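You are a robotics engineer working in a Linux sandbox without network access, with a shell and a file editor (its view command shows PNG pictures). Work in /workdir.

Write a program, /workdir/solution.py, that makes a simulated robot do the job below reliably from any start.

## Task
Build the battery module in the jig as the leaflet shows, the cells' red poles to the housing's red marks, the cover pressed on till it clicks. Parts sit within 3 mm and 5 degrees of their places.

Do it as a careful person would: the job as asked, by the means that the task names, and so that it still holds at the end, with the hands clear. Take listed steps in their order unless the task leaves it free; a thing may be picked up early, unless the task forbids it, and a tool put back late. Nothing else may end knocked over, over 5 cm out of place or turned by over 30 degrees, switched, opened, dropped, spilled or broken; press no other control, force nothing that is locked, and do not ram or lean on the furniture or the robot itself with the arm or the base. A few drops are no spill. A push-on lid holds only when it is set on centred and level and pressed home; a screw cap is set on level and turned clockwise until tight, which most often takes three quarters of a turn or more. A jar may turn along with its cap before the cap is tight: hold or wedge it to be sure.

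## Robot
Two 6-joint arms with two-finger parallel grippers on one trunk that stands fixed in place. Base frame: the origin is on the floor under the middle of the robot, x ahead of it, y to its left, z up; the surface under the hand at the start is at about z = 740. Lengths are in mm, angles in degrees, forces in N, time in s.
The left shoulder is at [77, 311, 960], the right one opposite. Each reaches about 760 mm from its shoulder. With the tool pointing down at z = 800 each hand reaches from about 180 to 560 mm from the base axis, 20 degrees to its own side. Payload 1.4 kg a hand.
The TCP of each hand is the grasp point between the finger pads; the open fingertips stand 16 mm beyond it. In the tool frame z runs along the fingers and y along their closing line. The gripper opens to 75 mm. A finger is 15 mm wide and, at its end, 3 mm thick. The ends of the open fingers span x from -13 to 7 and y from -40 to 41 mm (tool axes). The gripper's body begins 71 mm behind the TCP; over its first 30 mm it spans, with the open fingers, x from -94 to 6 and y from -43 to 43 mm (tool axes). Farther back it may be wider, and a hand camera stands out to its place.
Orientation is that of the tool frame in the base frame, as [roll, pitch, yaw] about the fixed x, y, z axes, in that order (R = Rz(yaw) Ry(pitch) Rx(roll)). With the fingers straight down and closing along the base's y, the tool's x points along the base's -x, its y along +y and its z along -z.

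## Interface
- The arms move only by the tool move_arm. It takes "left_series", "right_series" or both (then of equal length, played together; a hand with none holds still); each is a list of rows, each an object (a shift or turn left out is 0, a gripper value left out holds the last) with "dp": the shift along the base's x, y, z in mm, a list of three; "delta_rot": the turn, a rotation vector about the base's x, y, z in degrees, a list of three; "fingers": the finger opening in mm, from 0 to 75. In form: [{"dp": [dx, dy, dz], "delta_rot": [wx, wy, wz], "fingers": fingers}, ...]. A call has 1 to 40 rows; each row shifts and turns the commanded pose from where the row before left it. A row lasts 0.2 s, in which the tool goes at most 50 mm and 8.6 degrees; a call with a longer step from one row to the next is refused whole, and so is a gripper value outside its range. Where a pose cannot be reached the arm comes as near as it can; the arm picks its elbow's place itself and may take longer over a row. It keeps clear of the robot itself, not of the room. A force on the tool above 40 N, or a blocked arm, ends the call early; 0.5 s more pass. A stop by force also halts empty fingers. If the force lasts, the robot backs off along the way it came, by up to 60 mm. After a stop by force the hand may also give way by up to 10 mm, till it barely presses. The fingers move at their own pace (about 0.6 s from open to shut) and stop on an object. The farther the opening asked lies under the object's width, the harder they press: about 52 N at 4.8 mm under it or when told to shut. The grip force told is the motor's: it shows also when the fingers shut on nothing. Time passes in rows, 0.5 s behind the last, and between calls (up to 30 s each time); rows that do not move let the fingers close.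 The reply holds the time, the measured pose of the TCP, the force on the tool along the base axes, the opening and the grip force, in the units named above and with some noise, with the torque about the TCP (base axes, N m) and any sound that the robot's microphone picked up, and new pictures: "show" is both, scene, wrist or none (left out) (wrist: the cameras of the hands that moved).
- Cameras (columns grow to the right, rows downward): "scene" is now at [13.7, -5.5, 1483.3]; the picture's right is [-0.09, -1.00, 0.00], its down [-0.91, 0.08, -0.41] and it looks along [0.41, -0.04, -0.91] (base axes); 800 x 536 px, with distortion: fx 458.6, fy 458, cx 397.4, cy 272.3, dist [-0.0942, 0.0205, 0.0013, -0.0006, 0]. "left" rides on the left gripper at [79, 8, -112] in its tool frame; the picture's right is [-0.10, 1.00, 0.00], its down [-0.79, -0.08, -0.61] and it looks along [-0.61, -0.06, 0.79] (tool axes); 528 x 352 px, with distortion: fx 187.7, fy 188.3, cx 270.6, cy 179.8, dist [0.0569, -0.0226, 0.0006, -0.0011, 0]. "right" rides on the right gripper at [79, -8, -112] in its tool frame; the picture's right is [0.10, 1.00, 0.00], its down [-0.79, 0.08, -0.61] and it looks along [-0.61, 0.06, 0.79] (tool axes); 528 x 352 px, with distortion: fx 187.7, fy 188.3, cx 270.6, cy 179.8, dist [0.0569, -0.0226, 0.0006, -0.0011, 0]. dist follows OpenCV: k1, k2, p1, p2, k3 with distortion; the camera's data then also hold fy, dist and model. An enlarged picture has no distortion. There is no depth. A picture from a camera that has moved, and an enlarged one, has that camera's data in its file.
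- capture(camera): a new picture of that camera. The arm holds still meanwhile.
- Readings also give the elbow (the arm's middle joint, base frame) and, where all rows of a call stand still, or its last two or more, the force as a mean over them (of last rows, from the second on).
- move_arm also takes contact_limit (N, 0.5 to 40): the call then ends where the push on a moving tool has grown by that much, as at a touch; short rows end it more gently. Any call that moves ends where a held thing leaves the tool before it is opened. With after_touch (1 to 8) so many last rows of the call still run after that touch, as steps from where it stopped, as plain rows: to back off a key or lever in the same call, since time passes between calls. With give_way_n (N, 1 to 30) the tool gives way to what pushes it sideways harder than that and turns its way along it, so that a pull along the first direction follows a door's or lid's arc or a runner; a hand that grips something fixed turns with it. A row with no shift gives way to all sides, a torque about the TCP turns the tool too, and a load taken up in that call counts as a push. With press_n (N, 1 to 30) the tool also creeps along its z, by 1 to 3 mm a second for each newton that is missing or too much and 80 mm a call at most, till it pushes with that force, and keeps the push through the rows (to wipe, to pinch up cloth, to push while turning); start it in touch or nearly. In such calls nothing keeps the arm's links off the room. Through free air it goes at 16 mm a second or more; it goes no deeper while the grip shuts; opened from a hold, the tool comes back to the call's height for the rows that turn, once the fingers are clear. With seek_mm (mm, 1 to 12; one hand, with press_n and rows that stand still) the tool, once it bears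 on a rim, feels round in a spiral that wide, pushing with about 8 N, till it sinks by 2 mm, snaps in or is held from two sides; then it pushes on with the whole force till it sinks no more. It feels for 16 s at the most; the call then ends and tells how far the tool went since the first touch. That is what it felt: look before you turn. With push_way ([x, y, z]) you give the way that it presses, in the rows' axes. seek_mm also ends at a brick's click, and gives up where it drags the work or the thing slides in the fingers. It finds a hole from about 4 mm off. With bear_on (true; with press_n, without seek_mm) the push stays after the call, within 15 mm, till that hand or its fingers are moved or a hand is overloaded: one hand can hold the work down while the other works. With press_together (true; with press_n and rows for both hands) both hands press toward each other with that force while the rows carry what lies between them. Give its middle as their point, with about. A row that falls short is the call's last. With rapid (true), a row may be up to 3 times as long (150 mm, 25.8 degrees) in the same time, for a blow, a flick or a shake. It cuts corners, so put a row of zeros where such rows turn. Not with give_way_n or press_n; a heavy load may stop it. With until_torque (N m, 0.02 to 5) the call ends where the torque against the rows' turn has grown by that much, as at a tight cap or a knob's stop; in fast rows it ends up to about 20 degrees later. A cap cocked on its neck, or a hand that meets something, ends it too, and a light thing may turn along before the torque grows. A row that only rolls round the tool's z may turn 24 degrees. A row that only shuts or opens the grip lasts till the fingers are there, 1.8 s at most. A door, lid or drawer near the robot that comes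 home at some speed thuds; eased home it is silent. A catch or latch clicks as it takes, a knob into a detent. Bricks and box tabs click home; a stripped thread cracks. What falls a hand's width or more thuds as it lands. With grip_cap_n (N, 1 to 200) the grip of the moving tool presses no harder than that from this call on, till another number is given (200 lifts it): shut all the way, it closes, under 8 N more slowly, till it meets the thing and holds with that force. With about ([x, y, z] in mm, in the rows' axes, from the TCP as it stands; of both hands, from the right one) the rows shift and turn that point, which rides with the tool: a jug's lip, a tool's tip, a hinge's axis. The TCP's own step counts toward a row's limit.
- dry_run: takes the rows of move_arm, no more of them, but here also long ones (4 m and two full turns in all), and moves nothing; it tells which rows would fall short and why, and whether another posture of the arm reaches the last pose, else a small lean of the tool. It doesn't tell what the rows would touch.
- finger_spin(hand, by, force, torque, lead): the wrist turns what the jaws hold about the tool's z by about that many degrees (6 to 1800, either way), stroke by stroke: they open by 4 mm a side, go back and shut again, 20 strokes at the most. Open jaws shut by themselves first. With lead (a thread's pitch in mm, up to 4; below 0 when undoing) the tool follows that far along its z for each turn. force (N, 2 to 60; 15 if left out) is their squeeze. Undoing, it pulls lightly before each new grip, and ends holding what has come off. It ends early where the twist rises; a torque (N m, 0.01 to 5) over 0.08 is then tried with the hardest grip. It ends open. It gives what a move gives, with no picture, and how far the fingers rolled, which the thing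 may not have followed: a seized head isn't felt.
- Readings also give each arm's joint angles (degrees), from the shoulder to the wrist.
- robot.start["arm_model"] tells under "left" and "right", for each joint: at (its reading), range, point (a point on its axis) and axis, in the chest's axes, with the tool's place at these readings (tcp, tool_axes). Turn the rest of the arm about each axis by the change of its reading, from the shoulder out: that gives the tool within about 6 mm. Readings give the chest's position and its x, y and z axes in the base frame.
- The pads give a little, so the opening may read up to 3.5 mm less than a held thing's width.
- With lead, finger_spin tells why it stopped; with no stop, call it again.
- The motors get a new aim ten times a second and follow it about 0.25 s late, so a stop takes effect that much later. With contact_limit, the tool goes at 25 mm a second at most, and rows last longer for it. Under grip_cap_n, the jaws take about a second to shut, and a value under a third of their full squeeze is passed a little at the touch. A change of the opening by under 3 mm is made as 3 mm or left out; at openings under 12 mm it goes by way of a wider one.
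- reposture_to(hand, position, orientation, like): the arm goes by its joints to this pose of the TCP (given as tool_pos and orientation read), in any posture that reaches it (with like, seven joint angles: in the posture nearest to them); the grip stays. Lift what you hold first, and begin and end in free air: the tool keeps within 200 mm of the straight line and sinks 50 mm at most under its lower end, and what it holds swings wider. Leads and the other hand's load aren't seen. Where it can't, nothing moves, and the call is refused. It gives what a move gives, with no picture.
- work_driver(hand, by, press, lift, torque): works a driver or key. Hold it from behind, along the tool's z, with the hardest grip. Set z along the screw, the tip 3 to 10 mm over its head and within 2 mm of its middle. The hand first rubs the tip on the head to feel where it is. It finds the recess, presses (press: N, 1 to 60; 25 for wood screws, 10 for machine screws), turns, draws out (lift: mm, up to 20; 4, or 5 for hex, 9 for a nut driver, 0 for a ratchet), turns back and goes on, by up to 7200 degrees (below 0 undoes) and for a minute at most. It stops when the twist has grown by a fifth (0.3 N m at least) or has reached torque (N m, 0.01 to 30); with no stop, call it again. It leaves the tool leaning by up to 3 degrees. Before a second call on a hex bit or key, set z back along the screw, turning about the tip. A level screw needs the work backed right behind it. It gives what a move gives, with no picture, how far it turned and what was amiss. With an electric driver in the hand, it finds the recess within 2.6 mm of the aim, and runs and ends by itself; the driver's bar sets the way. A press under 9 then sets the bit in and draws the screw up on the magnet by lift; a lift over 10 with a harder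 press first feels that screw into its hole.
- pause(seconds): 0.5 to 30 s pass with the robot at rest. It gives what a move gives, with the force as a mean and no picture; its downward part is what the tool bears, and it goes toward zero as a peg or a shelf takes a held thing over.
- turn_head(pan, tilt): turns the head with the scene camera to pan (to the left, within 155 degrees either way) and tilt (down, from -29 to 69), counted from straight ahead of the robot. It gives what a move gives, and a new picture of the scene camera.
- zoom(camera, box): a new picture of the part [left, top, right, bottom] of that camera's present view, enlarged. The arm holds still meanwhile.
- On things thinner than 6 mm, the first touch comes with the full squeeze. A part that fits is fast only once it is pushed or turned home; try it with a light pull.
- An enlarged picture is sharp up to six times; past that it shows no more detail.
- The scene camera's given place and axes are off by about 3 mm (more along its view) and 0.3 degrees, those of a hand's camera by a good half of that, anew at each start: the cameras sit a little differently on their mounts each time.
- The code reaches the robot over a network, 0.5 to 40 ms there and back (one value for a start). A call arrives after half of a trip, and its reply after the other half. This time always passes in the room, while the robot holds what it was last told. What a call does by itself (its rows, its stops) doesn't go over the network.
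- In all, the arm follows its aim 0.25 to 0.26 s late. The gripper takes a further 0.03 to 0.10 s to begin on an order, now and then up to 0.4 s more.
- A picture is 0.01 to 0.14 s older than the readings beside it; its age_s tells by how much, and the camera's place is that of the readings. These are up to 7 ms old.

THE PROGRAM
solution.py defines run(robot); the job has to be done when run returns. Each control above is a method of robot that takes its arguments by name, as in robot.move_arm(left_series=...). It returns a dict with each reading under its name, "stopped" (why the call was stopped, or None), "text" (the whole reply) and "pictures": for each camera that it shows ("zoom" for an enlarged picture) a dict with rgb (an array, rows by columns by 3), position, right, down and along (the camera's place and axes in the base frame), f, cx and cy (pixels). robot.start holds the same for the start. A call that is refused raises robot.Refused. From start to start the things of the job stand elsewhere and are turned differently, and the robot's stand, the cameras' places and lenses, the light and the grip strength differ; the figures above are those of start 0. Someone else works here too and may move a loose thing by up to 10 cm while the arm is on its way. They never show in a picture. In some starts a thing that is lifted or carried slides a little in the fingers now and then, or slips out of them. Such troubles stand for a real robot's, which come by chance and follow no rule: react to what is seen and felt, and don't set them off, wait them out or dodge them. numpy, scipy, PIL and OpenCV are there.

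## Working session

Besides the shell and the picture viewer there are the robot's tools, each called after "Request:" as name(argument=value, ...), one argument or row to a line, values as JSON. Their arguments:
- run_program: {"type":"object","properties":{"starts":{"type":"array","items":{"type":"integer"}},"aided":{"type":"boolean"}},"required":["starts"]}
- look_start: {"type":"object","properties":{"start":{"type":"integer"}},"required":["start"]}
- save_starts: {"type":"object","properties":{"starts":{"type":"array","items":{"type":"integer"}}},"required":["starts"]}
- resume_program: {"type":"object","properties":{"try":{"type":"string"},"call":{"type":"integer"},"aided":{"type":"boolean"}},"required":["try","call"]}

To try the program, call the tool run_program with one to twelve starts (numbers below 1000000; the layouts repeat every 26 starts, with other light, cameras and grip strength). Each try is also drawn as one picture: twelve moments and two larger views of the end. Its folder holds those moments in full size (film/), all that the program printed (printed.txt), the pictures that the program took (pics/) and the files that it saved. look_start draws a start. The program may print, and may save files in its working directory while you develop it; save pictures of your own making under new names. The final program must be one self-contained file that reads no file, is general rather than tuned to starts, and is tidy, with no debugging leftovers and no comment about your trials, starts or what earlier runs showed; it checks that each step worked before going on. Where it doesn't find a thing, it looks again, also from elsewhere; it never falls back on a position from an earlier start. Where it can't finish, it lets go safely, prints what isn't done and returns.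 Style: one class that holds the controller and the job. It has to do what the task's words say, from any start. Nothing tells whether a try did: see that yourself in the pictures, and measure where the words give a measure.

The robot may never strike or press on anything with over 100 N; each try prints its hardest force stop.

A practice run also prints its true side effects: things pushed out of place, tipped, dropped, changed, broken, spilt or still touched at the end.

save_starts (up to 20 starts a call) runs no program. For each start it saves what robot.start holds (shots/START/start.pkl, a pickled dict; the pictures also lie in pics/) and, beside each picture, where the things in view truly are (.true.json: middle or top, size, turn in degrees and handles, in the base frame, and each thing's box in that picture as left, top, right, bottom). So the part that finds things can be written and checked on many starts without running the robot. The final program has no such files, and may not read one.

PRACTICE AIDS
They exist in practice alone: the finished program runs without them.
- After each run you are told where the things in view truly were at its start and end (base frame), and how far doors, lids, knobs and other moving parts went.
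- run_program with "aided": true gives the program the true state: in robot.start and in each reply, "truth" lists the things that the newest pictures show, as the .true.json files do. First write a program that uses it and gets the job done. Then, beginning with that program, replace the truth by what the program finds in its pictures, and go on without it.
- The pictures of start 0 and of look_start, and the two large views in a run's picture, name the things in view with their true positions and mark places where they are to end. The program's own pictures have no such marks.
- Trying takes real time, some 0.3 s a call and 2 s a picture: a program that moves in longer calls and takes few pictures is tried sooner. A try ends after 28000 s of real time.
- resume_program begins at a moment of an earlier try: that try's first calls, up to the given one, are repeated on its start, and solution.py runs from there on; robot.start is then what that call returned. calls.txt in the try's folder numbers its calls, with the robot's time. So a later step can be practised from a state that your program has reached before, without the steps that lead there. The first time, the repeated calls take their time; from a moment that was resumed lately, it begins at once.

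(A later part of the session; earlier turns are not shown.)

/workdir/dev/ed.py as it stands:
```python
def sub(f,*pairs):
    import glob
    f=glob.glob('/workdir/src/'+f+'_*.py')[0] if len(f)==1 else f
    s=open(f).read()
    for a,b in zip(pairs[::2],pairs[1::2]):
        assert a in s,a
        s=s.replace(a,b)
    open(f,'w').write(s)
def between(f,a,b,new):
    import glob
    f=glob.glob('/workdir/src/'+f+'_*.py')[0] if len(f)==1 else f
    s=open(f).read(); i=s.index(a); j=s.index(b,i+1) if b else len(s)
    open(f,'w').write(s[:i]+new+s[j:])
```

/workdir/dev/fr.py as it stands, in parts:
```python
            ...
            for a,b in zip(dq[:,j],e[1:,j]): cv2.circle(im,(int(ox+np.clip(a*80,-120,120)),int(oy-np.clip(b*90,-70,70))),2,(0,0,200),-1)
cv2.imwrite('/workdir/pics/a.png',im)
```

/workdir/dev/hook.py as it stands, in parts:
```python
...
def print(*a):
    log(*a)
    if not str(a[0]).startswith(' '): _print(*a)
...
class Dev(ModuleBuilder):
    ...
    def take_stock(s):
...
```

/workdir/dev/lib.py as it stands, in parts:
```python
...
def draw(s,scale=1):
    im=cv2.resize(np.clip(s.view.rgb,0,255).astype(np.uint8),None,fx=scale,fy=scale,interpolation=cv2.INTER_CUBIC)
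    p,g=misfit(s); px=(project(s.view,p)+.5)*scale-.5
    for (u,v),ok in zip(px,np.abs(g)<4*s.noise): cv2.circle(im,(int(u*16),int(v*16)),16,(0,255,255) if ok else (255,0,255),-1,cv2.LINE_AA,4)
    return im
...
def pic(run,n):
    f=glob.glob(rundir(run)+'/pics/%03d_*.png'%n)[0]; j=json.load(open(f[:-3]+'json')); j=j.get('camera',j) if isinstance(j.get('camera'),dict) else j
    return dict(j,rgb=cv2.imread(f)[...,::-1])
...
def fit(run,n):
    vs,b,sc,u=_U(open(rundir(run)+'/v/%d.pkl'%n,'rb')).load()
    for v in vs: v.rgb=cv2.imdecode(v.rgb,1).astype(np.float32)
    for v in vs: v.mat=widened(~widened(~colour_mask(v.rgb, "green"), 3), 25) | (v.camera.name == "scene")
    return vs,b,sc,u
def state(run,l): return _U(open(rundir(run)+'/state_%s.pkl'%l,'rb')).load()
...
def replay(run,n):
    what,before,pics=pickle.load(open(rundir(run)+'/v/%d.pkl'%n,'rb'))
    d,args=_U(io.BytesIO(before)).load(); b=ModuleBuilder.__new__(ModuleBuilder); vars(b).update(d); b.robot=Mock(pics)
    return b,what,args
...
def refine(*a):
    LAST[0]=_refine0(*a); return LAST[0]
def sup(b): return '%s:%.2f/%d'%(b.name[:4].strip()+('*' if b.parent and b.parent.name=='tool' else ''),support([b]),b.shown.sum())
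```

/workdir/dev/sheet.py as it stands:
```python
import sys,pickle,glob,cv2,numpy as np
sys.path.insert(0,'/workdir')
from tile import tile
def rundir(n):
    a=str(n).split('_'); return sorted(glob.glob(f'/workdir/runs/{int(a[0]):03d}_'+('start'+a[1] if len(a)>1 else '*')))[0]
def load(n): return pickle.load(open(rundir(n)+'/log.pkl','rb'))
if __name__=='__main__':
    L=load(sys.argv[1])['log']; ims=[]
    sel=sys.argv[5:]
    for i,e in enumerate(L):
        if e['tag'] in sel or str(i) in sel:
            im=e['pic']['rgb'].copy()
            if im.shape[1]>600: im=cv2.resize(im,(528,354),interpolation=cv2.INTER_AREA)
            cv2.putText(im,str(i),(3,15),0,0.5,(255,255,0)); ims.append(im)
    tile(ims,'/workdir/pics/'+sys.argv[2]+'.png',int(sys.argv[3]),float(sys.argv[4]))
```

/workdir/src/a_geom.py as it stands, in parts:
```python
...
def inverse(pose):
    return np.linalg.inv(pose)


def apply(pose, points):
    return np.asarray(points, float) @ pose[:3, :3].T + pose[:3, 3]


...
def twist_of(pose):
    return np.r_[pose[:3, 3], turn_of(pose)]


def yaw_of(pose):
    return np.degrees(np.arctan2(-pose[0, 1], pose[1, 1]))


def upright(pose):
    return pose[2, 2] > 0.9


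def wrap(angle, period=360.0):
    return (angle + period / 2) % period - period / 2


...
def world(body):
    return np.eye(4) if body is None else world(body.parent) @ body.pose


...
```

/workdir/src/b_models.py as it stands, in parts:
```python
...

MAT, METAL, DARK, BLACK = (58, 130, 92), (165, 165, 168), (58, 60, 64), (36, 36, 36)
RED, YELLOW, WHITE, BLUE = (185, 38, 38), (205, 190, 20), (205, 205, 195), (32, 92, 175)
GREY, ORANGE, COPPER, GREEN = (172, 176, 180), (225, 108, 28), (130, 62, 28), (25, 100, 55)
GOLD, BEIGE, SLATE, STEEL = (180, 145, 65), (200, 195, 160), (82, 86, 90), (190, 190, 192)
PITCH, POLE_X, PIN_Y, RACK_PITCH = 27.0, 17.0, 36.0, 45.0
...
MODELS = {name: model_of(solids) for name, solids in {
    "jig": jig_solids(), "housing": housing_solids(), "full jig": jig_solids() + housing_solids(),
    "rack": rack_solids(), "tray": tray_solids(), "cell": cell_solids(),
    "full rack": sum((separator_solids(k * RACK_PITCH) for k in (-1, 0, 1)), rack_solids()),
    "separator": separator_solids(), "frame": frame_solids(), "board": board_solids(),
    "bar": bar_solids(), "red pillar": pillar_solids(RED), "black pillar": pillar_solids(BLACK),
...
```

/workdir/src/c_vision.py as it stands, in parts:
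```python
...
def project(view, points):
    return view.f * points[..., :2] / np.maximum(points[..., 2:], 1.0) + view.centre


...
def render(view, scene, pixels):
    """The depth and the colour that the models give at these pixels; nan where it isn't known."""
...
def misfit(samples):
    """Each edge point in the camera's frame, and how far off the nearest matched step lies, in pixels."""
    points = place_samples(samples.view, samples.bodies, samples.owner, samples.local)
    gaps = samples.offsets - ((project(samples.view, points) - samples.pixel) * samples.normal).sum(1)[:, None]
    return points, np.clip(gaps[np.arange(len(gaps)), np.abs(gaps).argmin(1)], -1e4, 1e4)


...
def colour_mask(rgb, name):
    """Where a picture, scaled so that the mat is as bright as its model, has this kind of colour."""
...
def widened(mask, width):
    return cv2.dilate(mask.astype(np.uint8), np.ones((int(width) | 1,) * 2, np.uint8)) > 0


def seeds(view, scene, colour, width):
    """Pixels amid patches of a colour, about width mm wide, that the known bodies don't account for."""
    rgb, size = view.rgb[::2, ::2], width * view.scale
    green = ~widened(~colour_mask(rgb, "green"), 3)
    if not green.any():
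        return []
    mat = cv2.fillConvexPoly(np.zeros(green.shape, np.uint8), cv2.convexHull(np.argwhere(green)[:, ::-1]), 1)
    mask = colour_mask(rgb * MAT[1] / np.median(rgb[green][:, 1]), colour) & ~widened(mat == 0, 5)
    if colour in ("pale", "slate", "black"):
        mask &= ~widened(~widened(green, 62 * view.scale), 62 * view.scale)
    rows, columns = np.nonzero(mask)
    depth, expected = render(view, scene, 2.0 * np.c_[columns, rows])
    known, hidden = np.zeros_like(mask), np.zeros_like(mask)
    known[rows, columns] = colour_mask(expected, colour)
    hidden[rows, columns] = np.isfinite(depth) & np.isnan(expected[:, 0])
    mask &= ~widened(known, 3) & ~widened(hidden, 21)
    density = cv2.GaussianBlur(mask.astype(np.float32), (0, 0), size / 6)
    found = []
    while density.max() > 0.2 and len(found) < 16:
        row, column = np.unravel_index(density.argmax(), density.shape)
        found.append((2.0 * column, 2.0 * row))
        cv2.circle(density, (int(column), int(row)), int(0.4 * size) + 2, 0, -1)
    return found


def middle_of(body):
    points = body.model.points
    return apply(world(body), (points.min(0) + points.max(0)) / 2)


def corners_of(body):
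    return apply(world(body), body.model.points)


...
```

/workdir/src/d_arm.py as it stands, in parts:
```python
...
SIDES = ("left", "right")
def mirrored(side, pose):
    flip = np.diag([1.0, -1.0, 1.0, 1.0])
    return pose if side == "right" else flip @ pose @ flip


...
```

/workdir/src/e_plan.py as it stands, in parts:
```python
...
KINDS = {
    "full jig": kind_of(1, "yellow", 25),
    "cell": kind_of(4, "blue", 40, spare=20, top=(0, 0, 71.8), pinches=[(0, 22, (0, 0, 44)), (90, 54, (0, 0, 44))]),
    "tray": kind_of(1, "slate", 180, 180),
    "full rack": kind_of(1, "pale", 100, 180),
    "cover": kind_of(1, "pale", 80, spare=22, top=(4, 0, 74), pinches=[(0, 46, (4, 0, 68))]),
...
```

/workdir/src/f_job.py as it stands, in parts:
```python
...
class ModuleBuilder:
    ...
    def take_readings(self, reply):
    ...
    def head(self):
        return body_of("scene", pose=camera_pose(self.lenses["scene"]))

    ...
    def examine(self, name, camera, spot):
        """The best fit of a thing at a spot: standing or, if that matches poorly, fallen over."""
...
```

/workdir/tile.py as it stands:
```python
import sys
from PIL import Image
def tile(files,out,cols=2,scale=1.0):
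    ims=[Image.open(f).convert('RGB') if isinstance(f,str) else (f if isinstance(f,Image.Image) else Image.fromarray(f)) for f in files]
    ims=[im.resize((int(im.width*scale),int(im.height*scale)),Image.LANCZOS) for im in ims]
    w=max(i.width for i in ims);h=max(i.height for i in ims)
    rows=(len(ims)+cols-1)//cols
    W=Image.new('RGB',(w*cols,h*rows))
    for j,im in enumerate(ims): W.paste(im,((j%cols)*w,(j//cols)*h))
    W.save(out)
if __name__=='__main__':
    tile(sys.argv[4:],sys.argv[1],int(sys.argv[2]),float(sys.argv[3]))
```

```bash
cd /workdir && grep -n "def survey" -A62 src_v1/f_job.py; grep -n "^KINDS" -A14 src_v1/e_plan.py; grep -n "def colour_mask" -A14 src_v1/c_vision.py
cat > dev/t7.py <<'EOF'
from lib import *
ims=[]
for r in ('25_4','25_5'):
    b,_,_=replay(r,3); b.park=lambda *a:None
    t=b.examine('tray',b.head(),np.array([490,-293,760.]))
    v=LAST[0][0].view; im=v.rgb.astype(np.uint8)
    ims.append(np.hstack([im[100:440],draw(LAST[0][0])[100:440]]))
cv2.imwrite('/workdir/pics/a.png',np.vstack(ims)[...,::-1])
EOF
cd dev && python t7.py
```

```text
236:    def survey(self):
237-        self.park(*self.arms.values())
238-        self.turn_head(0, self.HEAD_TILT)
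239-        for arm in self.arms.values():
240-            self.calibrate(arm)
241-        views = self.overview()
242-        for name, kind in KINDS.items():
243-            if name == "separator":
244-                continue
245-            for body in self.search(name, views, kind.count):
246-                if name in ("full jig", "tray", "full rack"):
247-                    self.fixtures.append(body)
248-                if name == "full jig":
249-                    body.model = MODELS["jig"]
250-                    self.housing = body_of("housing", MODELS["housing"], body.pose)
251-                    self.things.append(self.housing)
252-                if name == "full rack":
253-                    body.model = MODELS["rack"]
254-                    self.things += [body_of("separator", MODELS["separator"], at(y=k * RACK_PITCH), body) for k in (-1, 0, 1)]
255-
256-    # ---- planning
257-
258-    def grip_merit(self, part, pose, grip):
259-        """How much room, in the joints and round the hand, a grip on a part with this pose leaves; below 0, none."""
260-        arm, tool = self.arms[grip.side], pose @ grip.pose
261-        margin = min(reach_margin(arm, tool), reach_margin(arm, raised(tool, 25)) + 3, 15)
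262-        if margin < 0:
263-            return margin
264-        others = [body for body in self.things if body is not part and body.name not in ("tray", "full rack")]
265-        points = hand_points(tool, grip.width + KINDS[part.name].spare)
266-        room = 1.5 * (clearance(points[points[:, 2] > BENCH_Z + 15], others) - 3)
267-        return min(margin, room) - 0.02 * abs(joints_of(arm.side, tool)[4])
268-
269-    def best_grip(self, part, pose, grips):
270-        turns = range(0, 360, 15) if KINDS[part.name].period < 180 else [0]
271-        options = [(self.grip_merit(part, pose @ at(yaw=turn), grip) - 0.1 * k, pose @ at(yaw=turn), grip)
272-                   for k, grip in enumerate(grips) for turn in turns]
273-        return max(options, key=lambda option: option[0])
274-
275-    def plan_ferry(self, part, step):
276-        """A grip and a free spot with which the part can be set down so that its step's grip can take it."""
277-        grips = [(self.grip_merit(part, world(part), grip), grip) for grip in KINDS[part.name].ferry]
278-        others = [body for body in self.things if body is not part]
279-        best = (0, None, None)
280-        for x, y, yaw in product((-140, -175), (0, -50, 50), range(0, 360, 30)):
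281-            spot = at(*apply(self.housing.pose, (x, y, 0))[:2], BENCH_Z, yaw)
282-            if any(np.linalg.norm(corners_of(body)[:, :2] - spot[:2, 3], axis=1).min() < 60 for body in others):
283-                continue
284-            onward = self.best_grip(part, spot, step.grips)[0]
285-            for merit, grip in grips:
286-                if min(merit, onward) > best[0]:
287-                    merit = min(merit, onward, self.grip_merit(part, spot, grip))
288-                    merit -= 0.01 * abs(wrap(yaw - yaw_of(world(part))))
289-                    if merit > best[0]:
290-                        best = (merit, grip, spot)
291-        return best
292-
293-    # ---- handling
294-
295-    def pick(self, part, grip):
296-        arm = self.arms[grip.side]
297-        self.park(*(other for other in self.arms.values() if other is not arm))
298-        tips = apply(world(part) @ grip.pose, (0, 0, FINGER_TIP))
15:KINDS = {
16-    "full jig": kind_of(1, "yellow", 25),
17-    "cell": kind_of(4, "blue", 40, spare=20, ferry=[
18-        grip_of(side, (0, 0, 53), yaw, tilt, 54 if yaw % 180 else 22)
19-        for side in SIDES for yaw in (0, 180, 90, -90) for tilt in (10, 25, 40)]),
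20-    "tray": kind_of(1, "slate", 180, 180),
21-    "full rack": kind_of(1, "pale", 100, 180),
22-    "cover": kind_of(1, "pale", 80, spare=22),
23-    "frame": kind_of(1, "pale", 60, 180, spare=14),
24-    "red pillar": kind_of(1, "red", 18, 15),
25-    "black pillar": kind_of(1, "black", 18, 15),
26-    "bar": kind_of(3, "red", 20, 180),
27-    "board": kind_of(1, "pale", 18),
28-    "separator": kind_of(3, "pale", 30, 180),
29-}
275:def colour_mask(rgb, name):
276-    """Where a picture, scaled so that the mat is as bright as its model, has this kind of colour."""
277-    r, g, b = np.moveaxis(rgb, -1, 0)
278-    neutral = (r > 0.72 * g - 4) & (r < 1.35 * g + 4) & (b > 0.6 * g) & (b < 1.35 * g + 4)
279-    return {"blue": (b > 1.5 * r + 10) & (b > 1.15 * g),
280-            "green": (g > 1.3 * r + 10) & (g > 1.1 * b),
281-            "red": (r > 1.5 * g + 10) & (r > 1.5 * b),
282-            "yellow": (r > 0.75 * g) & (g > 0.7 * r) & (g > 1.8 * b + 20),
283-            "pale": neutral & (g > 110),
284-            "slate": neutral & (g > 50) & (g < 115),
285-            "black": neutral & (g < 55)}[name]
286-
287-
288-def widened(mask, width):
289-    return cv2.dilate(mask.astype(np.uint8), np.ones((int(width) | 1,) * 2, np.uint8)) > 0
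```

View /workdir/pics/a.png

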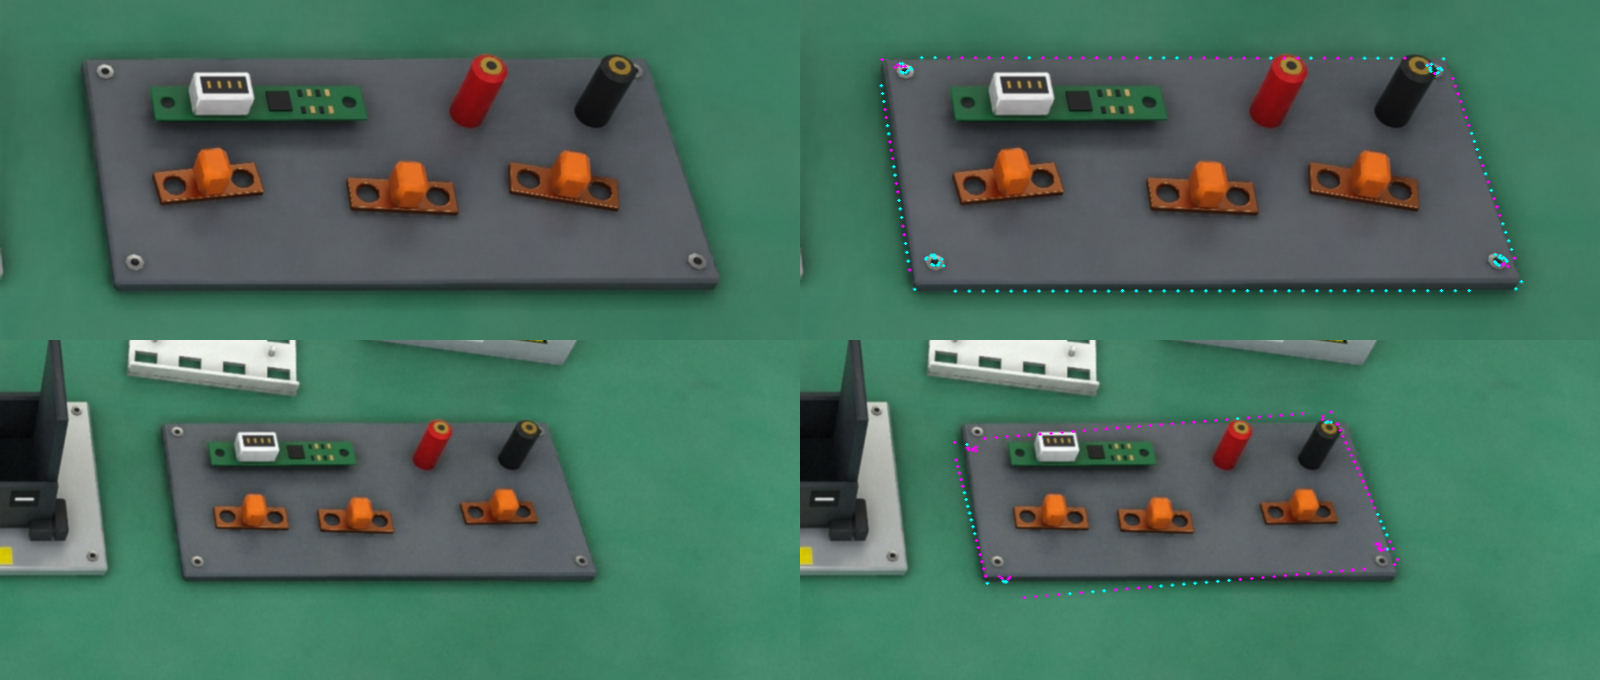

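```bash
cd /workdir/dev && python - <<'EOF'
from lib import *
what,before,pics=pickle.load(open(rundir('25_4')+'/v/3.pkl','rb'))
for p in pics[:5]: print({k:(np.round(v,3).tolist() if k not in('kw','model') else v) for k,v in p.items() if k not in('rgb','truth')})
EOF
ls ../runs/023_start4/pics | head -70 | tr '\n' ' '; head -30 ../runs/023_start4/calls.txt | cut -c1-120; ls ../runs/023_start4; cat ../runs/023_start4/pics/003*.json | tr -d ' \n'
```

```text
{'position': [29.1, -0.0, 1499.4], 'right': [0.0, -1.0, 0.0], 'down': [-0.788, -0.0, -0.616], 'along': [0.616, 0.0, -0.788], 'f': 957.0, 'cx': 657.2, 'cy': 179.5, 'age_s': 0.036, 'kw': {'camera': 'scene', 'box': [112.67109646581088, 194.32823186566105, 461.05873885865554, 427.747952268867]}}
{'position': [29.1, -0.0, 1499.4], 'right': [0.0, -1.0, 0.0], 'down': [-0.788, -0.0, -0.616], 'along': [0.616, 0.0, -0.788], 'f': 955.1, 'cx': 142.0, 'cy': 179.3, 'age_s': 0.043, 'kw': {'camera': 'scene', 'box': [333.74126114134435, 194.328231865661, 682.128903534189, 427.7479522688669]}}
{'position': [29.1, -0.0, 1499.4], 'right': [0.0, -1.0, 0.0], 'down': [-0.788, -0.0, -0.616], 'along': [0.616, 0.0, -0.788], 'f': 1770.7, 'cx': 268.9, 'cy': 11.7, 'age_s': 0.037, 'kw': {'camera': 'scene', 'box': [331.7933072700064, 269.4875211223262, 525.9703903290294, 399.58616677187166]}}
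{'position': [29.1, -0.0, 1499.4], 'right': [0.0, -1.0, 0.0], 'down': [-0.788, -0.0, -0.616], 'along': [0.616, 0.0, -0.788], 'f': 2251.8, 'cx': 277.7, 'cy': 121.0, 'age_s': 0.045, 'kw': {'camera': 'scene', 'box': [343.85282539561945, 249.14701027631384, 497.5933324176774, 352.1531499810926]}}
{'position': [29.1, -0.0, 1499.4], 'right': [0.0, -1.0, 0.0], 'down': [-0.788, -0.0, -0.616], 'along': [0.616, 0.0, -0.788], 'f': 2101.9, 'cx': 1179.0, 'cy': -244.6, 'age_s': 0.022, 'kw': {'camera': 'scene', 'box': [161.80374254185, 322.95649282370243, 319.14255022888574, 428.37349397401636]}}
000_left.json 000_left.png 000_right.json 000_right.png 000_scene.json 000_scene.png 003_scene.json 003_scene.png 004_zoom.json 004_zoom.png 005_zoom.json 005_zoom.png 006_zoom.json 006_zoom.png 007_zoom.json 007_zoom.png 008_zoom.json 008_zoom.png 009_zoom.json 009_zoom.png 010_zoom.json 010_zoom.png 011_zoom.json 011_zoom.png 012_zoom.json 012_zoom.png 013_zoom.json 013_zoom.png 015_zoom.json 015_zoom.png 016_zoom.json 016_zoom.png 017_zoom.json 017_zoom.png 018_zoom.json 018_zoom.png 019_zoom.json 019_zoom.png 020_zoom.json 020_zoom.png 021_zoom.json 021_zoom.png 022_zoom.json 022_zoom.png 027_zoom.json 027_zoom.png 028_zoom.json 028_zoom.png 030_zoom.json 030_zoom.png 032_zoom.json 032_zoom.png 035_zoom.json 035_zoom.png 037_zoom.json 037_zoom.png 040_zoom.json 040_zoom.png 043_zoom.json 043_zoom.png 044_zoom.json 044_zoom.png 046_zoom.json 046_zoom.png 047_zoom.json 047_zoom.png 049_zoom.json 049_zoom.png 050_zoom.json 050_zoom.png 1 1.8 s move_arm
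2 3.7 s move_arm
3 4.8 s turn_head
4 4.8 s zoom
5 4.9 s zoom
6 4.9 s zoom
7 4.9 s zoom
8 7.3 s zoom
9 8.8 s zoom
10 8.9 s zoom
11 9.0 s zoom
12 9.1 s zoom
13 10.3 s zoom
14 12.1 s zoom
15 12.8 s zoom
16 13.2 s zoom
17 13.4 s zoom
18 14.3 s zoom
19 14.4 s zoom
20 14.5 s zoom
21 15.3 s zoom
22 16.1 s move_arm
23 22.2 s move_arm
24 22.2 s zoom
25 22.3 s zoom
26 24.4 s move_arm
27 24.4 s zoom
28 25.4 s move_arm
29 25.4 s zoom
30 28.2 s move_arm
calls.txt
film
film.png
log.txt
moves.pkl
pics
printed.txt
solution.py
state_board.pkl
state_cell1.pkl
state_cell2.pkl
state_cell3.pkl
state_cell4.pkl
state_frame.pkl
state_separator1.pkl
state_separator2.pkl
state_separator3.pkl
v
{"position":[29.1,-0.0,1499.4],"right":[-0.0002,-1.0,0.0],"down":[-0.7886,0.0002,-0.615],"along":[0.615,-0.0002,-0.7886],"f":435.8,"cx":397.4,"cy":272.3,"fy":435.3,"dist":[-0.0942,0.0205,0.0013,-0.0006,0],"model":"radial","age_s":0.047}
```

```bash
cd /workdir/dev && cat > sv.py <<'EOF'
"""offline survey on mosaics of saved head pictures"""
from lib import *
def truth_of(start):
    j=json.load(open('/workdir/shots/%d/pics/000_scene.true.json'%(start%26)))['things']; return j
TN={'cell':'prismatic cell','separator':'cell separator','frame':'pole frame','board':'sense board','bar':'bus bar','red pillar':'red terminal pillar','black pillar':'black terminal pillar','cover':'vented cover'}
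FIX={'full jig':(515,-50),'tray':(505,-295),'full rack':(620,185)}
def is_true(b,truth):
    if b.name in FIX: return np.linalg.norm(b.pose[:2,3]-FIX[b.name])<22 and abs(wrap(yaw_of(b.pose),KINDS[b.name].period))<4
    return any(t['name']==TN[b.name] and np.linalg.norm(middle_of(b)[:2]-t['centre'][:2])<20 and (upright(world(b))==(t['tilt']<20)) and (not upright(world(b)) or abs(wrap(yaw_of(world(b))-t['yaw']-90,KINDS[b.name].period))<8) for t in truth)
class Mosaic:
    Refused=KeyError
    def __init__(s,pics,lens): s.pics=sorted(pics,key=lambda p:p['f']); s.lens=lens; s.n=0
    def zoom(s,camera,box):
        L=s.lens; K=np.array([[L['f'],0,L['cx']],[0,L['f'],L['cy']],[0,0,1]]); l,t,r,b=box; s.n+=1
        c=cv2.undistortPoints(np.array([[l,t],[r,t],[l,b],[r,b]],float)[:,None],K,np.array(L['dist'],float))[:,0]
        lo,hi=c.min(0),c.max(0); f=min(800/(hi-lo)[0],536/(hi-lo)[1]); cx,cy=np.array([400,268])-f*(lo+hi)/2
        out=np.zeros((536,800,3),np.uint8)+np.uint8(100)
        for p in s.pics:
            k=p['f']/f; M=np.array([[k,0,p['cx']-.5-k*(cx-.5)],[0,k,p['cy']-.5-k*(cy-.5)]])
            w=cv2.warpAffine(p['rgb'],M,(800,536),flags=cv2.WARP_INVERSE_MAP|cv2.INTER_CUBIC,borderMode=cv2.BORDER_REPLICATE)
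            m=cv2.warpAffine(np.ones(p['rgb'].shape[:2],np.float32),M,(800,536),flags=cv2.WARP_INVERSE_MAP|cv2.INTER_LINEAR)>.999
            out[m]=w[m]
        return {'pictures':{'zoom':{**L,'f':f,'cx':cx,'cy':cy,'rgb':out}}}
def setup(run):
    calls=[l.split() for l in open(rundir(run)+'/calls.txt')]; first=next(int(c[0]) for c in calls[3:] if c[-1]!='zoom' and int(c[0])>8)
    pics=[]
    for n in range(6,first):
        try: p=pic(run,n)
        except IndexError: continue
        if p['position'][2]>1400: p['rgb']=np.ascontiguousarray(p['rgb']); pics.append(p)
    st=pickle.load(open('/workdir/shots/0/start.pkl','rb'))
    r=Mosaic(pics,pic(run,3)); r.start=st; b=ModuleBuilder(r); b.lenses['scene']=r.lens
    rep=dict(st)
    for side in SIDES:
        p=mirrored(side,b.PARK); rep[side+'_tool_pos']=p[:3,3]; rep[side+'_orientation']=Rotation.from_matrix(p[:3,:3]).as_euler('xyz',degrees=True)
    b.take_readings(rep); b.park=lambda *a:None
    def stop(*a): raise StopIteration
    b.travel=stop
    return b
RUNS=['22_0','22_2']+['23_%d'%k for k in (1,3,4,5,6,7,8,9,10,11)]
if __name__=='__main__':
    verbose='-v' in sys.argv
    for run in [a for a in sys.argv[1:] if a[0]!='-'] or RUNS:
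        b=setup(run); truth=truth_of(int(run.split('_')[1])); ex=b.examine; fits=[]
        def examine(name,*a):
            f=ex(name,*a); fits.append((f.name,f.score,is_true(f,truth)))
            if verbose: print('   ',is_true(f,truth),sup(f),'%.2f'%f.score,getattr(f,'dbg',''),twist_of(f.pose).round(0))
            return f
        b.examine=examine; t=time.time()
        try: b.take_stock()
        except (StopIteration,RuntimeError): pass
        print(run,'pics',b.robot.n,'%ds'%(time.time()-t),'missing',list(filter(b.missing,KINDS)),'wrong',[x.name for x in b.things if x.name!='housing' and not is_true(x,truth)],
              'low',['%s %.2f'%f[:2] for f in sorted([f for f in fits if f[2]],key=lambda f:f[1])[:3]],'false',['%s %.2f'%f[:2] for f in sorted([f for f in fits if not f[2]],key=lambda f:-f[1])[:2]],'board z %.0f'%sum(x.pose[2,3] for x in b.things if x.name=='board'),flush=True)
EOF
cat > t8.py <<'EOF'
from sv import *
# observed vs model colours per solid colour, from the old runs' surveyed things
import collections
acc=collections.defaultdict(list)
for run in RUNS:
    b=setup(run); old=state(run,'cell1'); b.things=old['things']
    if not any(x.name=='tray' for x in b.things): continue
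    for x in b.things:
        v=b.zoom(b.head(),middle_of(x),150); g=~widened(~colour_mask(v.rgb,'green'),3); mat=np.median(v.rgb[g],0); acc['mat',MAT].append(mat)
        px=project(v,apply(inverse(world(v.camera)),corners_of(x))); P=np.stack(np.meshgrid(*np.linspace(px.min(0),px.max(0),70).T),-1).reshape(-1,2); P=P[((P>0)&(P<v.size-1)).all(1)]
        d,c=render(v,b.things,P); own=np.isfinite(d)&(render(v,[x],P)[0]==d)&np.isfinite(c[:,0]); o=v.rgb[P[:,1].round().astype(int),P[:,0].round().astype(int)]*MAT[1]/mat[1]
        keys,inv,cnt=np.unique((c[own]/6).round()*6,axis=0,return_inverse=True,return_counts=True)
        for k,key in enumerate(keys):
            if cnt[k]>.07*own.sum(): acc[x.name,tuple(key.astype(int).tolist())].append(np.median(o[own][inv.ravel()==k],0))
for k,v in sorted(acc.items()):
    if len(v)>2: print(k,len(v),np.median(v,0).round(),np.min(v,0).round(),np.max(v,0).round())
EOF
python t8.py
```

```text
Traceback (most recent call last):
  File "/workdir/dev/t8.py", line 6, in <module>
    b=setup(run); old=state(run,'cell1'); b.things=old['things']
  File "/workdir/dev/sv.py", line 32, in setup
    r=Mosaic(pics,pic(run,3)); r.start=st; b=ModuleBuilder(r); b.lenses['scene']=r.lens
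                  ~~~^^^^^^^
  File "/workdir/dev/lib.py", line 15, in pic
    f=glob.glob(rundir(run)+'/pics/%03d_*.png'%n)[0]; j=json.load(open(f[:-3]+'json')); j=j.get('camera',j) if isinstance(j.get('camera'),dict) else j
      ~~~~~~~~~~~~~~~~~~~~~~~~~~~~~~~~~~~~~~~~~~~^^^
IndexError: list index out of range
```

```bash
cd /workdir/runs && for d in 021* 022* 023* 025*; do echo $d $(ls $d/pics/*.png | wc -l) $(ls $d/pics | grep png | cut -c1-3 | awk '$1<25' | tr '\n' ' '); done
```

```text
021_start0 6
022_start0 778 000 000 000 003 004 005 006 007 008 009 011 012 013 014 015 016 018 019 020 021 022 023 024
022_start1 583 000 000 000 003 004 005 006 007 008 009 011 012 013 014 015 016 018 019 020 021 022 023
022_start2 884 000 000 000 004 005 006 007 008 009 010 012 013 014 015 016 017 018 020 021 022 023 024
022_start3 511 000 000 000 003 004 005 006 007 008 009 011 012 013 014 015 016 017 019 020 021 022 023 024
023_start1 874 000 000 000 003 004 005 006 007 008 009 010 011 012 013 015 016 017 018 019 020 021 022 024
023_start10 814 000 000 000 003 004 005 006 007 008 009 010 011 012 013 015 016 017 018 019 021 022 023
023_start11 333 000 000 000 003 004 005 006 007 008 009 011 012 013 014 015 016 017 019 020 021 022 023 024
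023_start3 123 000 000 000 003 004 005 006 007 008 009 010 011 012 013 015 016 017 018 019 020 021 022
023_start4 556 000 000 000 003 004 005 006 007 008 009 010 011 012 013 015 016 017 018 019 020 021 022
023_start5 525 000 000 000 003 004 005 006 007 008 009 011 012 013 014 015 016 018 019 020 021 022 023 024
023_start6 858 000 000 000 003 004 005 006 007 008 009 010 011 012 013 015 016 017 018 019 020 021 022
023_start7 603 000 000 000 003 004 005 006 007 008 009 010 011 012 013 015 016 017 018 019 020 021 022
023_start8 853 000 000 000 004 005 006 007 008 009 010 011 012 013 014 015 017 018 019 020 021 022 023
023_start9 292 000 000 000 003 004 005 006 007 008 009 010 011 012 013 014 016 017 018 019 020 021 022 023
025_start4 115 000 000 000 003 004 005 007 008 009 010 011 012 013 014 015 016 017 018 020 021 022 023 024
025_start5 112 000 000 000 003 004 005 007 008 009 010 011 012 013 014 015 016 017 018 020 021 022 023 024
```

```bash
cd /workdir/dev && sed -i "s/r=Mosaic(pics,pic(run,3));/L=json.load(open(rundir(run)+'\/pics\/000_scene.json')); r=Mosaic(pics,{**pics[0],**{k:L[k] for k in ('f','cx','cy','dist')}});/" sv.py && python t8.py
```

```text
('bar', (90, 42, 18)) 18 [54. 34. 22.] [49. 27. 19.] [63. 43. 31.]
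('bar', (132, 60, 30)) 18 [128.  71.  39.] [102.  54.  31.] [145.  86.  53.]
('bar', (150, 72, 18)) 15 [140.  62.  18.] [134.  57.  15.] [150.  68.  24.]
('bar', (156, 72, 18)) 4 [142.  62.  15.] [142.  59.  13.] [153.  66.  18.]
('bar', (204, 96, 24)) 18 [217. 105.  30.] [190.  91.  27.] [226. 108.  39.]
('bar', (222, 108, 30)) 18 [232. 116.  36.] [203.  99.  29.] [238. 121.  45.]
('black pillar', (24, 24, 24)) 6 [23. 23. 24.] [22. 22. 21.] [24. 25. 27.]
('black pillar', (30, 30, 30)) 6 [44. 45. 43.] [41. 43. 40.] [46. 47. 47.]
('black pillar', (36, 36, 36)) 6 [63. 57. 41.] [58. 55. 40.] [69. 64. 48.]
('black pillar', (180, 144, 66)) 6 [141. 115.  52.] [133. 110.  48.] [152. 125.  61.]
('board', (24, 102, 54)) 5 [ 51. 108.  69.] [ 44. 104.  68.] [ 54. 111.  73.]
('board', (36, 36, 36)) 5 [61. 60. 55.] [56. 58. 53.] [62. 61. 56.]
('board', (150, 150, 150)) 5 [157. 157. 153.] [156. 152. 142.] [166. 165. 162.]
('cell', (24, 60, 120)) 24 [ 32.  78. 126.] [ 24.  63. 103.] [ 38.  87. 146.]
('cell', (162, 162, 168)) 24 [165. 166. 168.] [148. 150. 157.] [180. 177. 175.]
('cover', (120, 120, 120)) 5 [130. 137. 135.] [122. 131. 126.] [140. 152. 152.]
('cover', (156, 156, 156)) 5 [175. 182. 173.] [169. 179. 167.] [193. 204. 198.]
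('cover', (174, 174, 180)) 6 [198. 202. 203.] [190. 197. 197.] [207. 203. 205.]
('frame', (138, 138, 132)) 6 [136. 141. 130.] [128. 137. 125.] [142. 149. 140.]
('frame', (204, 204, 192)) 6 [244. 242. 229.] [233. 233. 224.] [252. 251. 247.]
('full jig', (150, 150, 150)) 6 [137. 149. 144.] [130. 144. 136.] [149. 160. 160.]
('full jig', (162, 162, 168)) 6 [152. 152. 151.] [144. 148. 145.] [164. 157. 158.]
('full jig', (204, 192, 18)) 6 [215. 193.  13.] [197. 179.  12.] [224. 209.  23.]
('full rack', (162, 162, 168)) 6 [139. 138. 136.] [128. 132. 129.] [147. 145. 144.]
('housing', (24, 24, 24)) 6 [18. 18. 19.] [16. 17. 18.] [21. 23. 25.]
('housing', (42, 42, 42)) 6 [36. 39. 39.] [30. 33. 33.] [38. 40. 40.]
('mat', (58, 130, 92)) 113 [ 72. 141. 108.] [ 58. 123.  95.] [ 80. 159. 128.]
('red pillar', (126, 24, 24)) 6 [118.  18.  19.] [105.  16.  17.] [122.  19.  20.]
('red pillar', (168, 36, 36)) 6 [186.  37.  36.] [166.  33.  33.] [194.  39.  38.]
('red pillar', (180, 144, 66)) 6 [169. 130.  58.] [139. 106.  47.] [181. 139.  68.]
('separator', (138, 132, 108)) 18 [145. 141. 120.] [126. 128. 102.] [160. 162. 141.]
('separator', (198, 192, 162)) 18 [167. 168. 146.] [129. 132. 126.] [210. 204. 184.]
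('tray', (84, 84, 90)) 6 [94. 97. 98.] [82. 86. 91.] [ 97.  98. 100.]
```

```bash
cd /workdir/dev && cat > t9.py <<'EOF'
import lib
from lib import *
import collections,random
random.seed(1)
F=[]
for r in ('23_1','23_6','23_8','23_10','23_7'):
    n=len(glob.glob(rundir(r)+'/v/*.pkl')); F+=[fit(r,k) for k in random.sample(range(3,n),22)]
def recolour(old,new):
    for m in MODELS.values():
        for s in m.solids:
            if tuple(s.colour)==tuple(old): s.colour=np.array(new,float)
def ev(tag):
    acc=collections.defaultdict(lambda:np.zeros(2))
    for vs,b,sc,u in F:
        refine(vs,b,sc,u,(3,))
        for x in b:
            for k,v in enumerate(vs): acc[x.name[:6],v.camera.name=='scene']+=(x.found[k],x.shown[k])
    print(tag,' '.join('%s %.2f/%.2f'%(n,*[acc[n,h][0]/max(1,acc[n,h][1]) for h in (False,True)]) for n in sorted({k[0] for k in acc})),sum(acc.values()))
ev('base')
recolour(SLATE,(92,95,99)); ev('slate')
lib.MAT=(58,117,88); ev('mat.9')
lib.MAT=(52,106,80); ev('mat.8')
recolour(BLUE,(42,108,182)); ev('blue .8')
lib.MAT=(58,117,88); ev('blue .9')
recolour(GREY,(190,195,196));recolour(WHITE,(225,225,213)); ev('grey/white')
recolour(GREEN,(42,106,64)); ev('green')
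EOF
python t9.py
```

```text
base bar 0.73/0.74 black  0.96/0.98 board 0.92/0.95 cell 0.78/0.71 cover 0.92/0.92 frame 0.86/0.86 full j 0.92/0.88 full r 0.86/0.77 housin 0.93/0.89 red pi 0.88/0.90 separa 0.74/0.77 tray 0.68/0.57 [70929. 84948.]
slate bar 0.73/0.74 black  0.96/0.98 board 0.92/0.95 cell 0.78/0.71 cover 0.92/0.92 frame 0.86/0.86 full j 0.92/0.88 full r 0.86/0.77 housin 0.93/0.89 red pi 0.89/0.90 separa 0.75/0.76 tray 0.77/0.63 [71038. 85041.]
mat.9 bar 0.73/0.73 black  0.96/0.98 board 0.92/0.95 cell 0.78/0.71 cover 0.92/0.92 frame 0.86/0.86 full j 0.97/0.94 full r 0.91/0.88 housin 0.93/0.89 red pi 0.87/0.90 separa 0.74/0.77 tray 0.67/0.64 [71709. 84451.]
mat.8 bar 0.73/0.74 black  0.96/0.98 board 0.93/0.98 cell 0.78/0.72 cover 0.92/0.92 frame 0.86/0.85 full j 0.97/0.94 full r 0.92/0.88 housin 0.92/0.89 red pi 0.82/0.90 separa 0.74/0.77 tray 0.83/1.00 [71741. 84425.]
blue .8 bar 0.73/0.73 black  0.96/0.98 board 0.93/0.98 cell 0.78/0.72 cover 0.92/0.92 frame 0.86/0.85 full j 0.97/0.94 full r 0.91/0.88 housin 0.91/0.88 red pi 0.80/0.90 separa 0.74/0.78 tray 0.83/1.00 [71235. 83980.]
blue .9 bar 0.74/0.73 black  0.96/0.98 board 0.92/0.96 cell 0.79/0.72 cover 0.92/0.92 frame 0.86/0.85 full j 0.97/0.94 full r 0.91/0.87 housin 0.92/0.88 red pi 0.86/0.90 separa 0.74/0.78 tray 0.68/0.64 [71332. 84182.]
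grey/white bar 0.72/0.72 black  0.96/0.98 board 0.91/0.96 cell 0.78/0.72 cover 0.89/0.91 frame 0.88/0.87 full j 0.97/0.94 full r 0.91/0.88 housin 0.92/0.88 red pi 0.87/0.89 separa 0.74/0.78 tray 0.69/0.64 [70748. 83558.]
green bar 0.73/0.71 black  0.96/0.98 board 0.93/0.98 cell 0.78/0.72 cover 0.89/0.91 frame 0.88/0.87 full j 0.97/0.94 full r 0.91/0.88 housin 0.92/0.88 red pi 0.87/0.88 separa 0.74/0.78 tray 0.66/0.64 [70698. 83411.]
```

```bash
cd /workdir/dev && python - <<'EOF'
from ed import *
sub('b','MAT, METAL, DARK, BLACK = (58, 130, 92)','MAT, METAL, DARK, BLACK = (52, 106, 80)','(82, 86, 90), (190','(92, 95, 99), (190')
sub('c','rgb * MAT[1] / np.median','rgb * 130 / np.median')
EOF
cat > t10.py <<'EOF'
from lib import *
import collections,random
random.seed(1)
acc=collections.defaultdict(list)
for r in ('23_1','23_6','23_8','23_10','23_7'):
    n=len(glob.glob(rundir(r)+'/v/*.pkl'))
    for k in random.sample(range(3,n),40):
        vs,b,sc,u=fit(r,k)
        for s in refine(vs,b,sc,u,(4,)):
            p,g=misfit(s); clear=np.linalg.norm(s.step,axis=1)>45
            for o,e,ok in zip(s.owner[clear],s.edge[clear],(np.abs(g)<4*s.noise)[clear]):
                m=b[o].model; ends=m.points[m.edges[e]]; so=np.searchsorted(m.first,m.edges[e][0],'right')-1
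                d=np.abs(ends[1]-ends[0]); mid=ends.mean(0)
                acc[b[o].name,int(so),'xyz'[d.argmax()] if d.max()>3 else 'o',int(abs(mid[0]))*(d.max()>10),int(abs(mid[1]))*(d.max()>10),round(float(mid[2]),1)].append(ok)
for k,v in sorted(acc.items(),key=lambda kv:np.sum(kv[1])-len(kv[1]))[:32]: print(*k,len(v),'%.2f'%np.mean(v))
EOF
python t10.py
```

```text
cell 0 x 0 11 71.0 3379 0.22
cell 0 z 26 11 35.8 6287 0.75
cell 2 o 0 0 71.8 2228 0.58
cell 1 x 0 10 71.7 8206 0.91
housing 2 y 27 0 42.4 2721 0.74
bar 0 y 6 0 2.7 1889 0.67
separator 0 x 0 1 57.8 1604 0.62
cell 4 z 17 3 78.5 1552 0.63
cell 0 x 0 11 0.6 1823 0.71
housing 3 x 0 58 100.3 2104 0.75
cell 1 y 26 0 71.7 5029 0.90
frame 10 y 25 0 2.9 703 0.41
cell 0 z 27 10 35.8 1660 0.75
bar 0 o 0 0 2.7 1705 0.78
separator 0 z 26 1 28.9 3192 0.89
cell 6 z 17 3 78.5 1429 0.76
separator 0 y 0 0 57.8 608 0.46
bar 0 x 0 20 2.7 762 0.58
full jig 0 x 0 88 -1.6 6263 0.95
housing 2 z 32 58 21.8 1585 0.82
cell 5 x 17 6 73.8 1459 0.81
cell 4 z 15 3 78.5 546 0.50
cell 6 o 0 0 83.6 928 0.72
frame 6 y 28 0 0.0 2007 0.89
cell 4 o 0 0 83.6 911 0.76
housing 1 x 0 52 100.3 695 0.72
cell 3 x 17 6 73.8 1506 0.87
bar 1 z 4 5 10.4 424 0.55
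cell 4 z 18 3 78.5 535 0.69
frame 10 z 0 0 7.0 316 0.49
bar 0 y 6 0 0.0 788 0.80
housing 3 o 0 0 100.9 314 0.53
```

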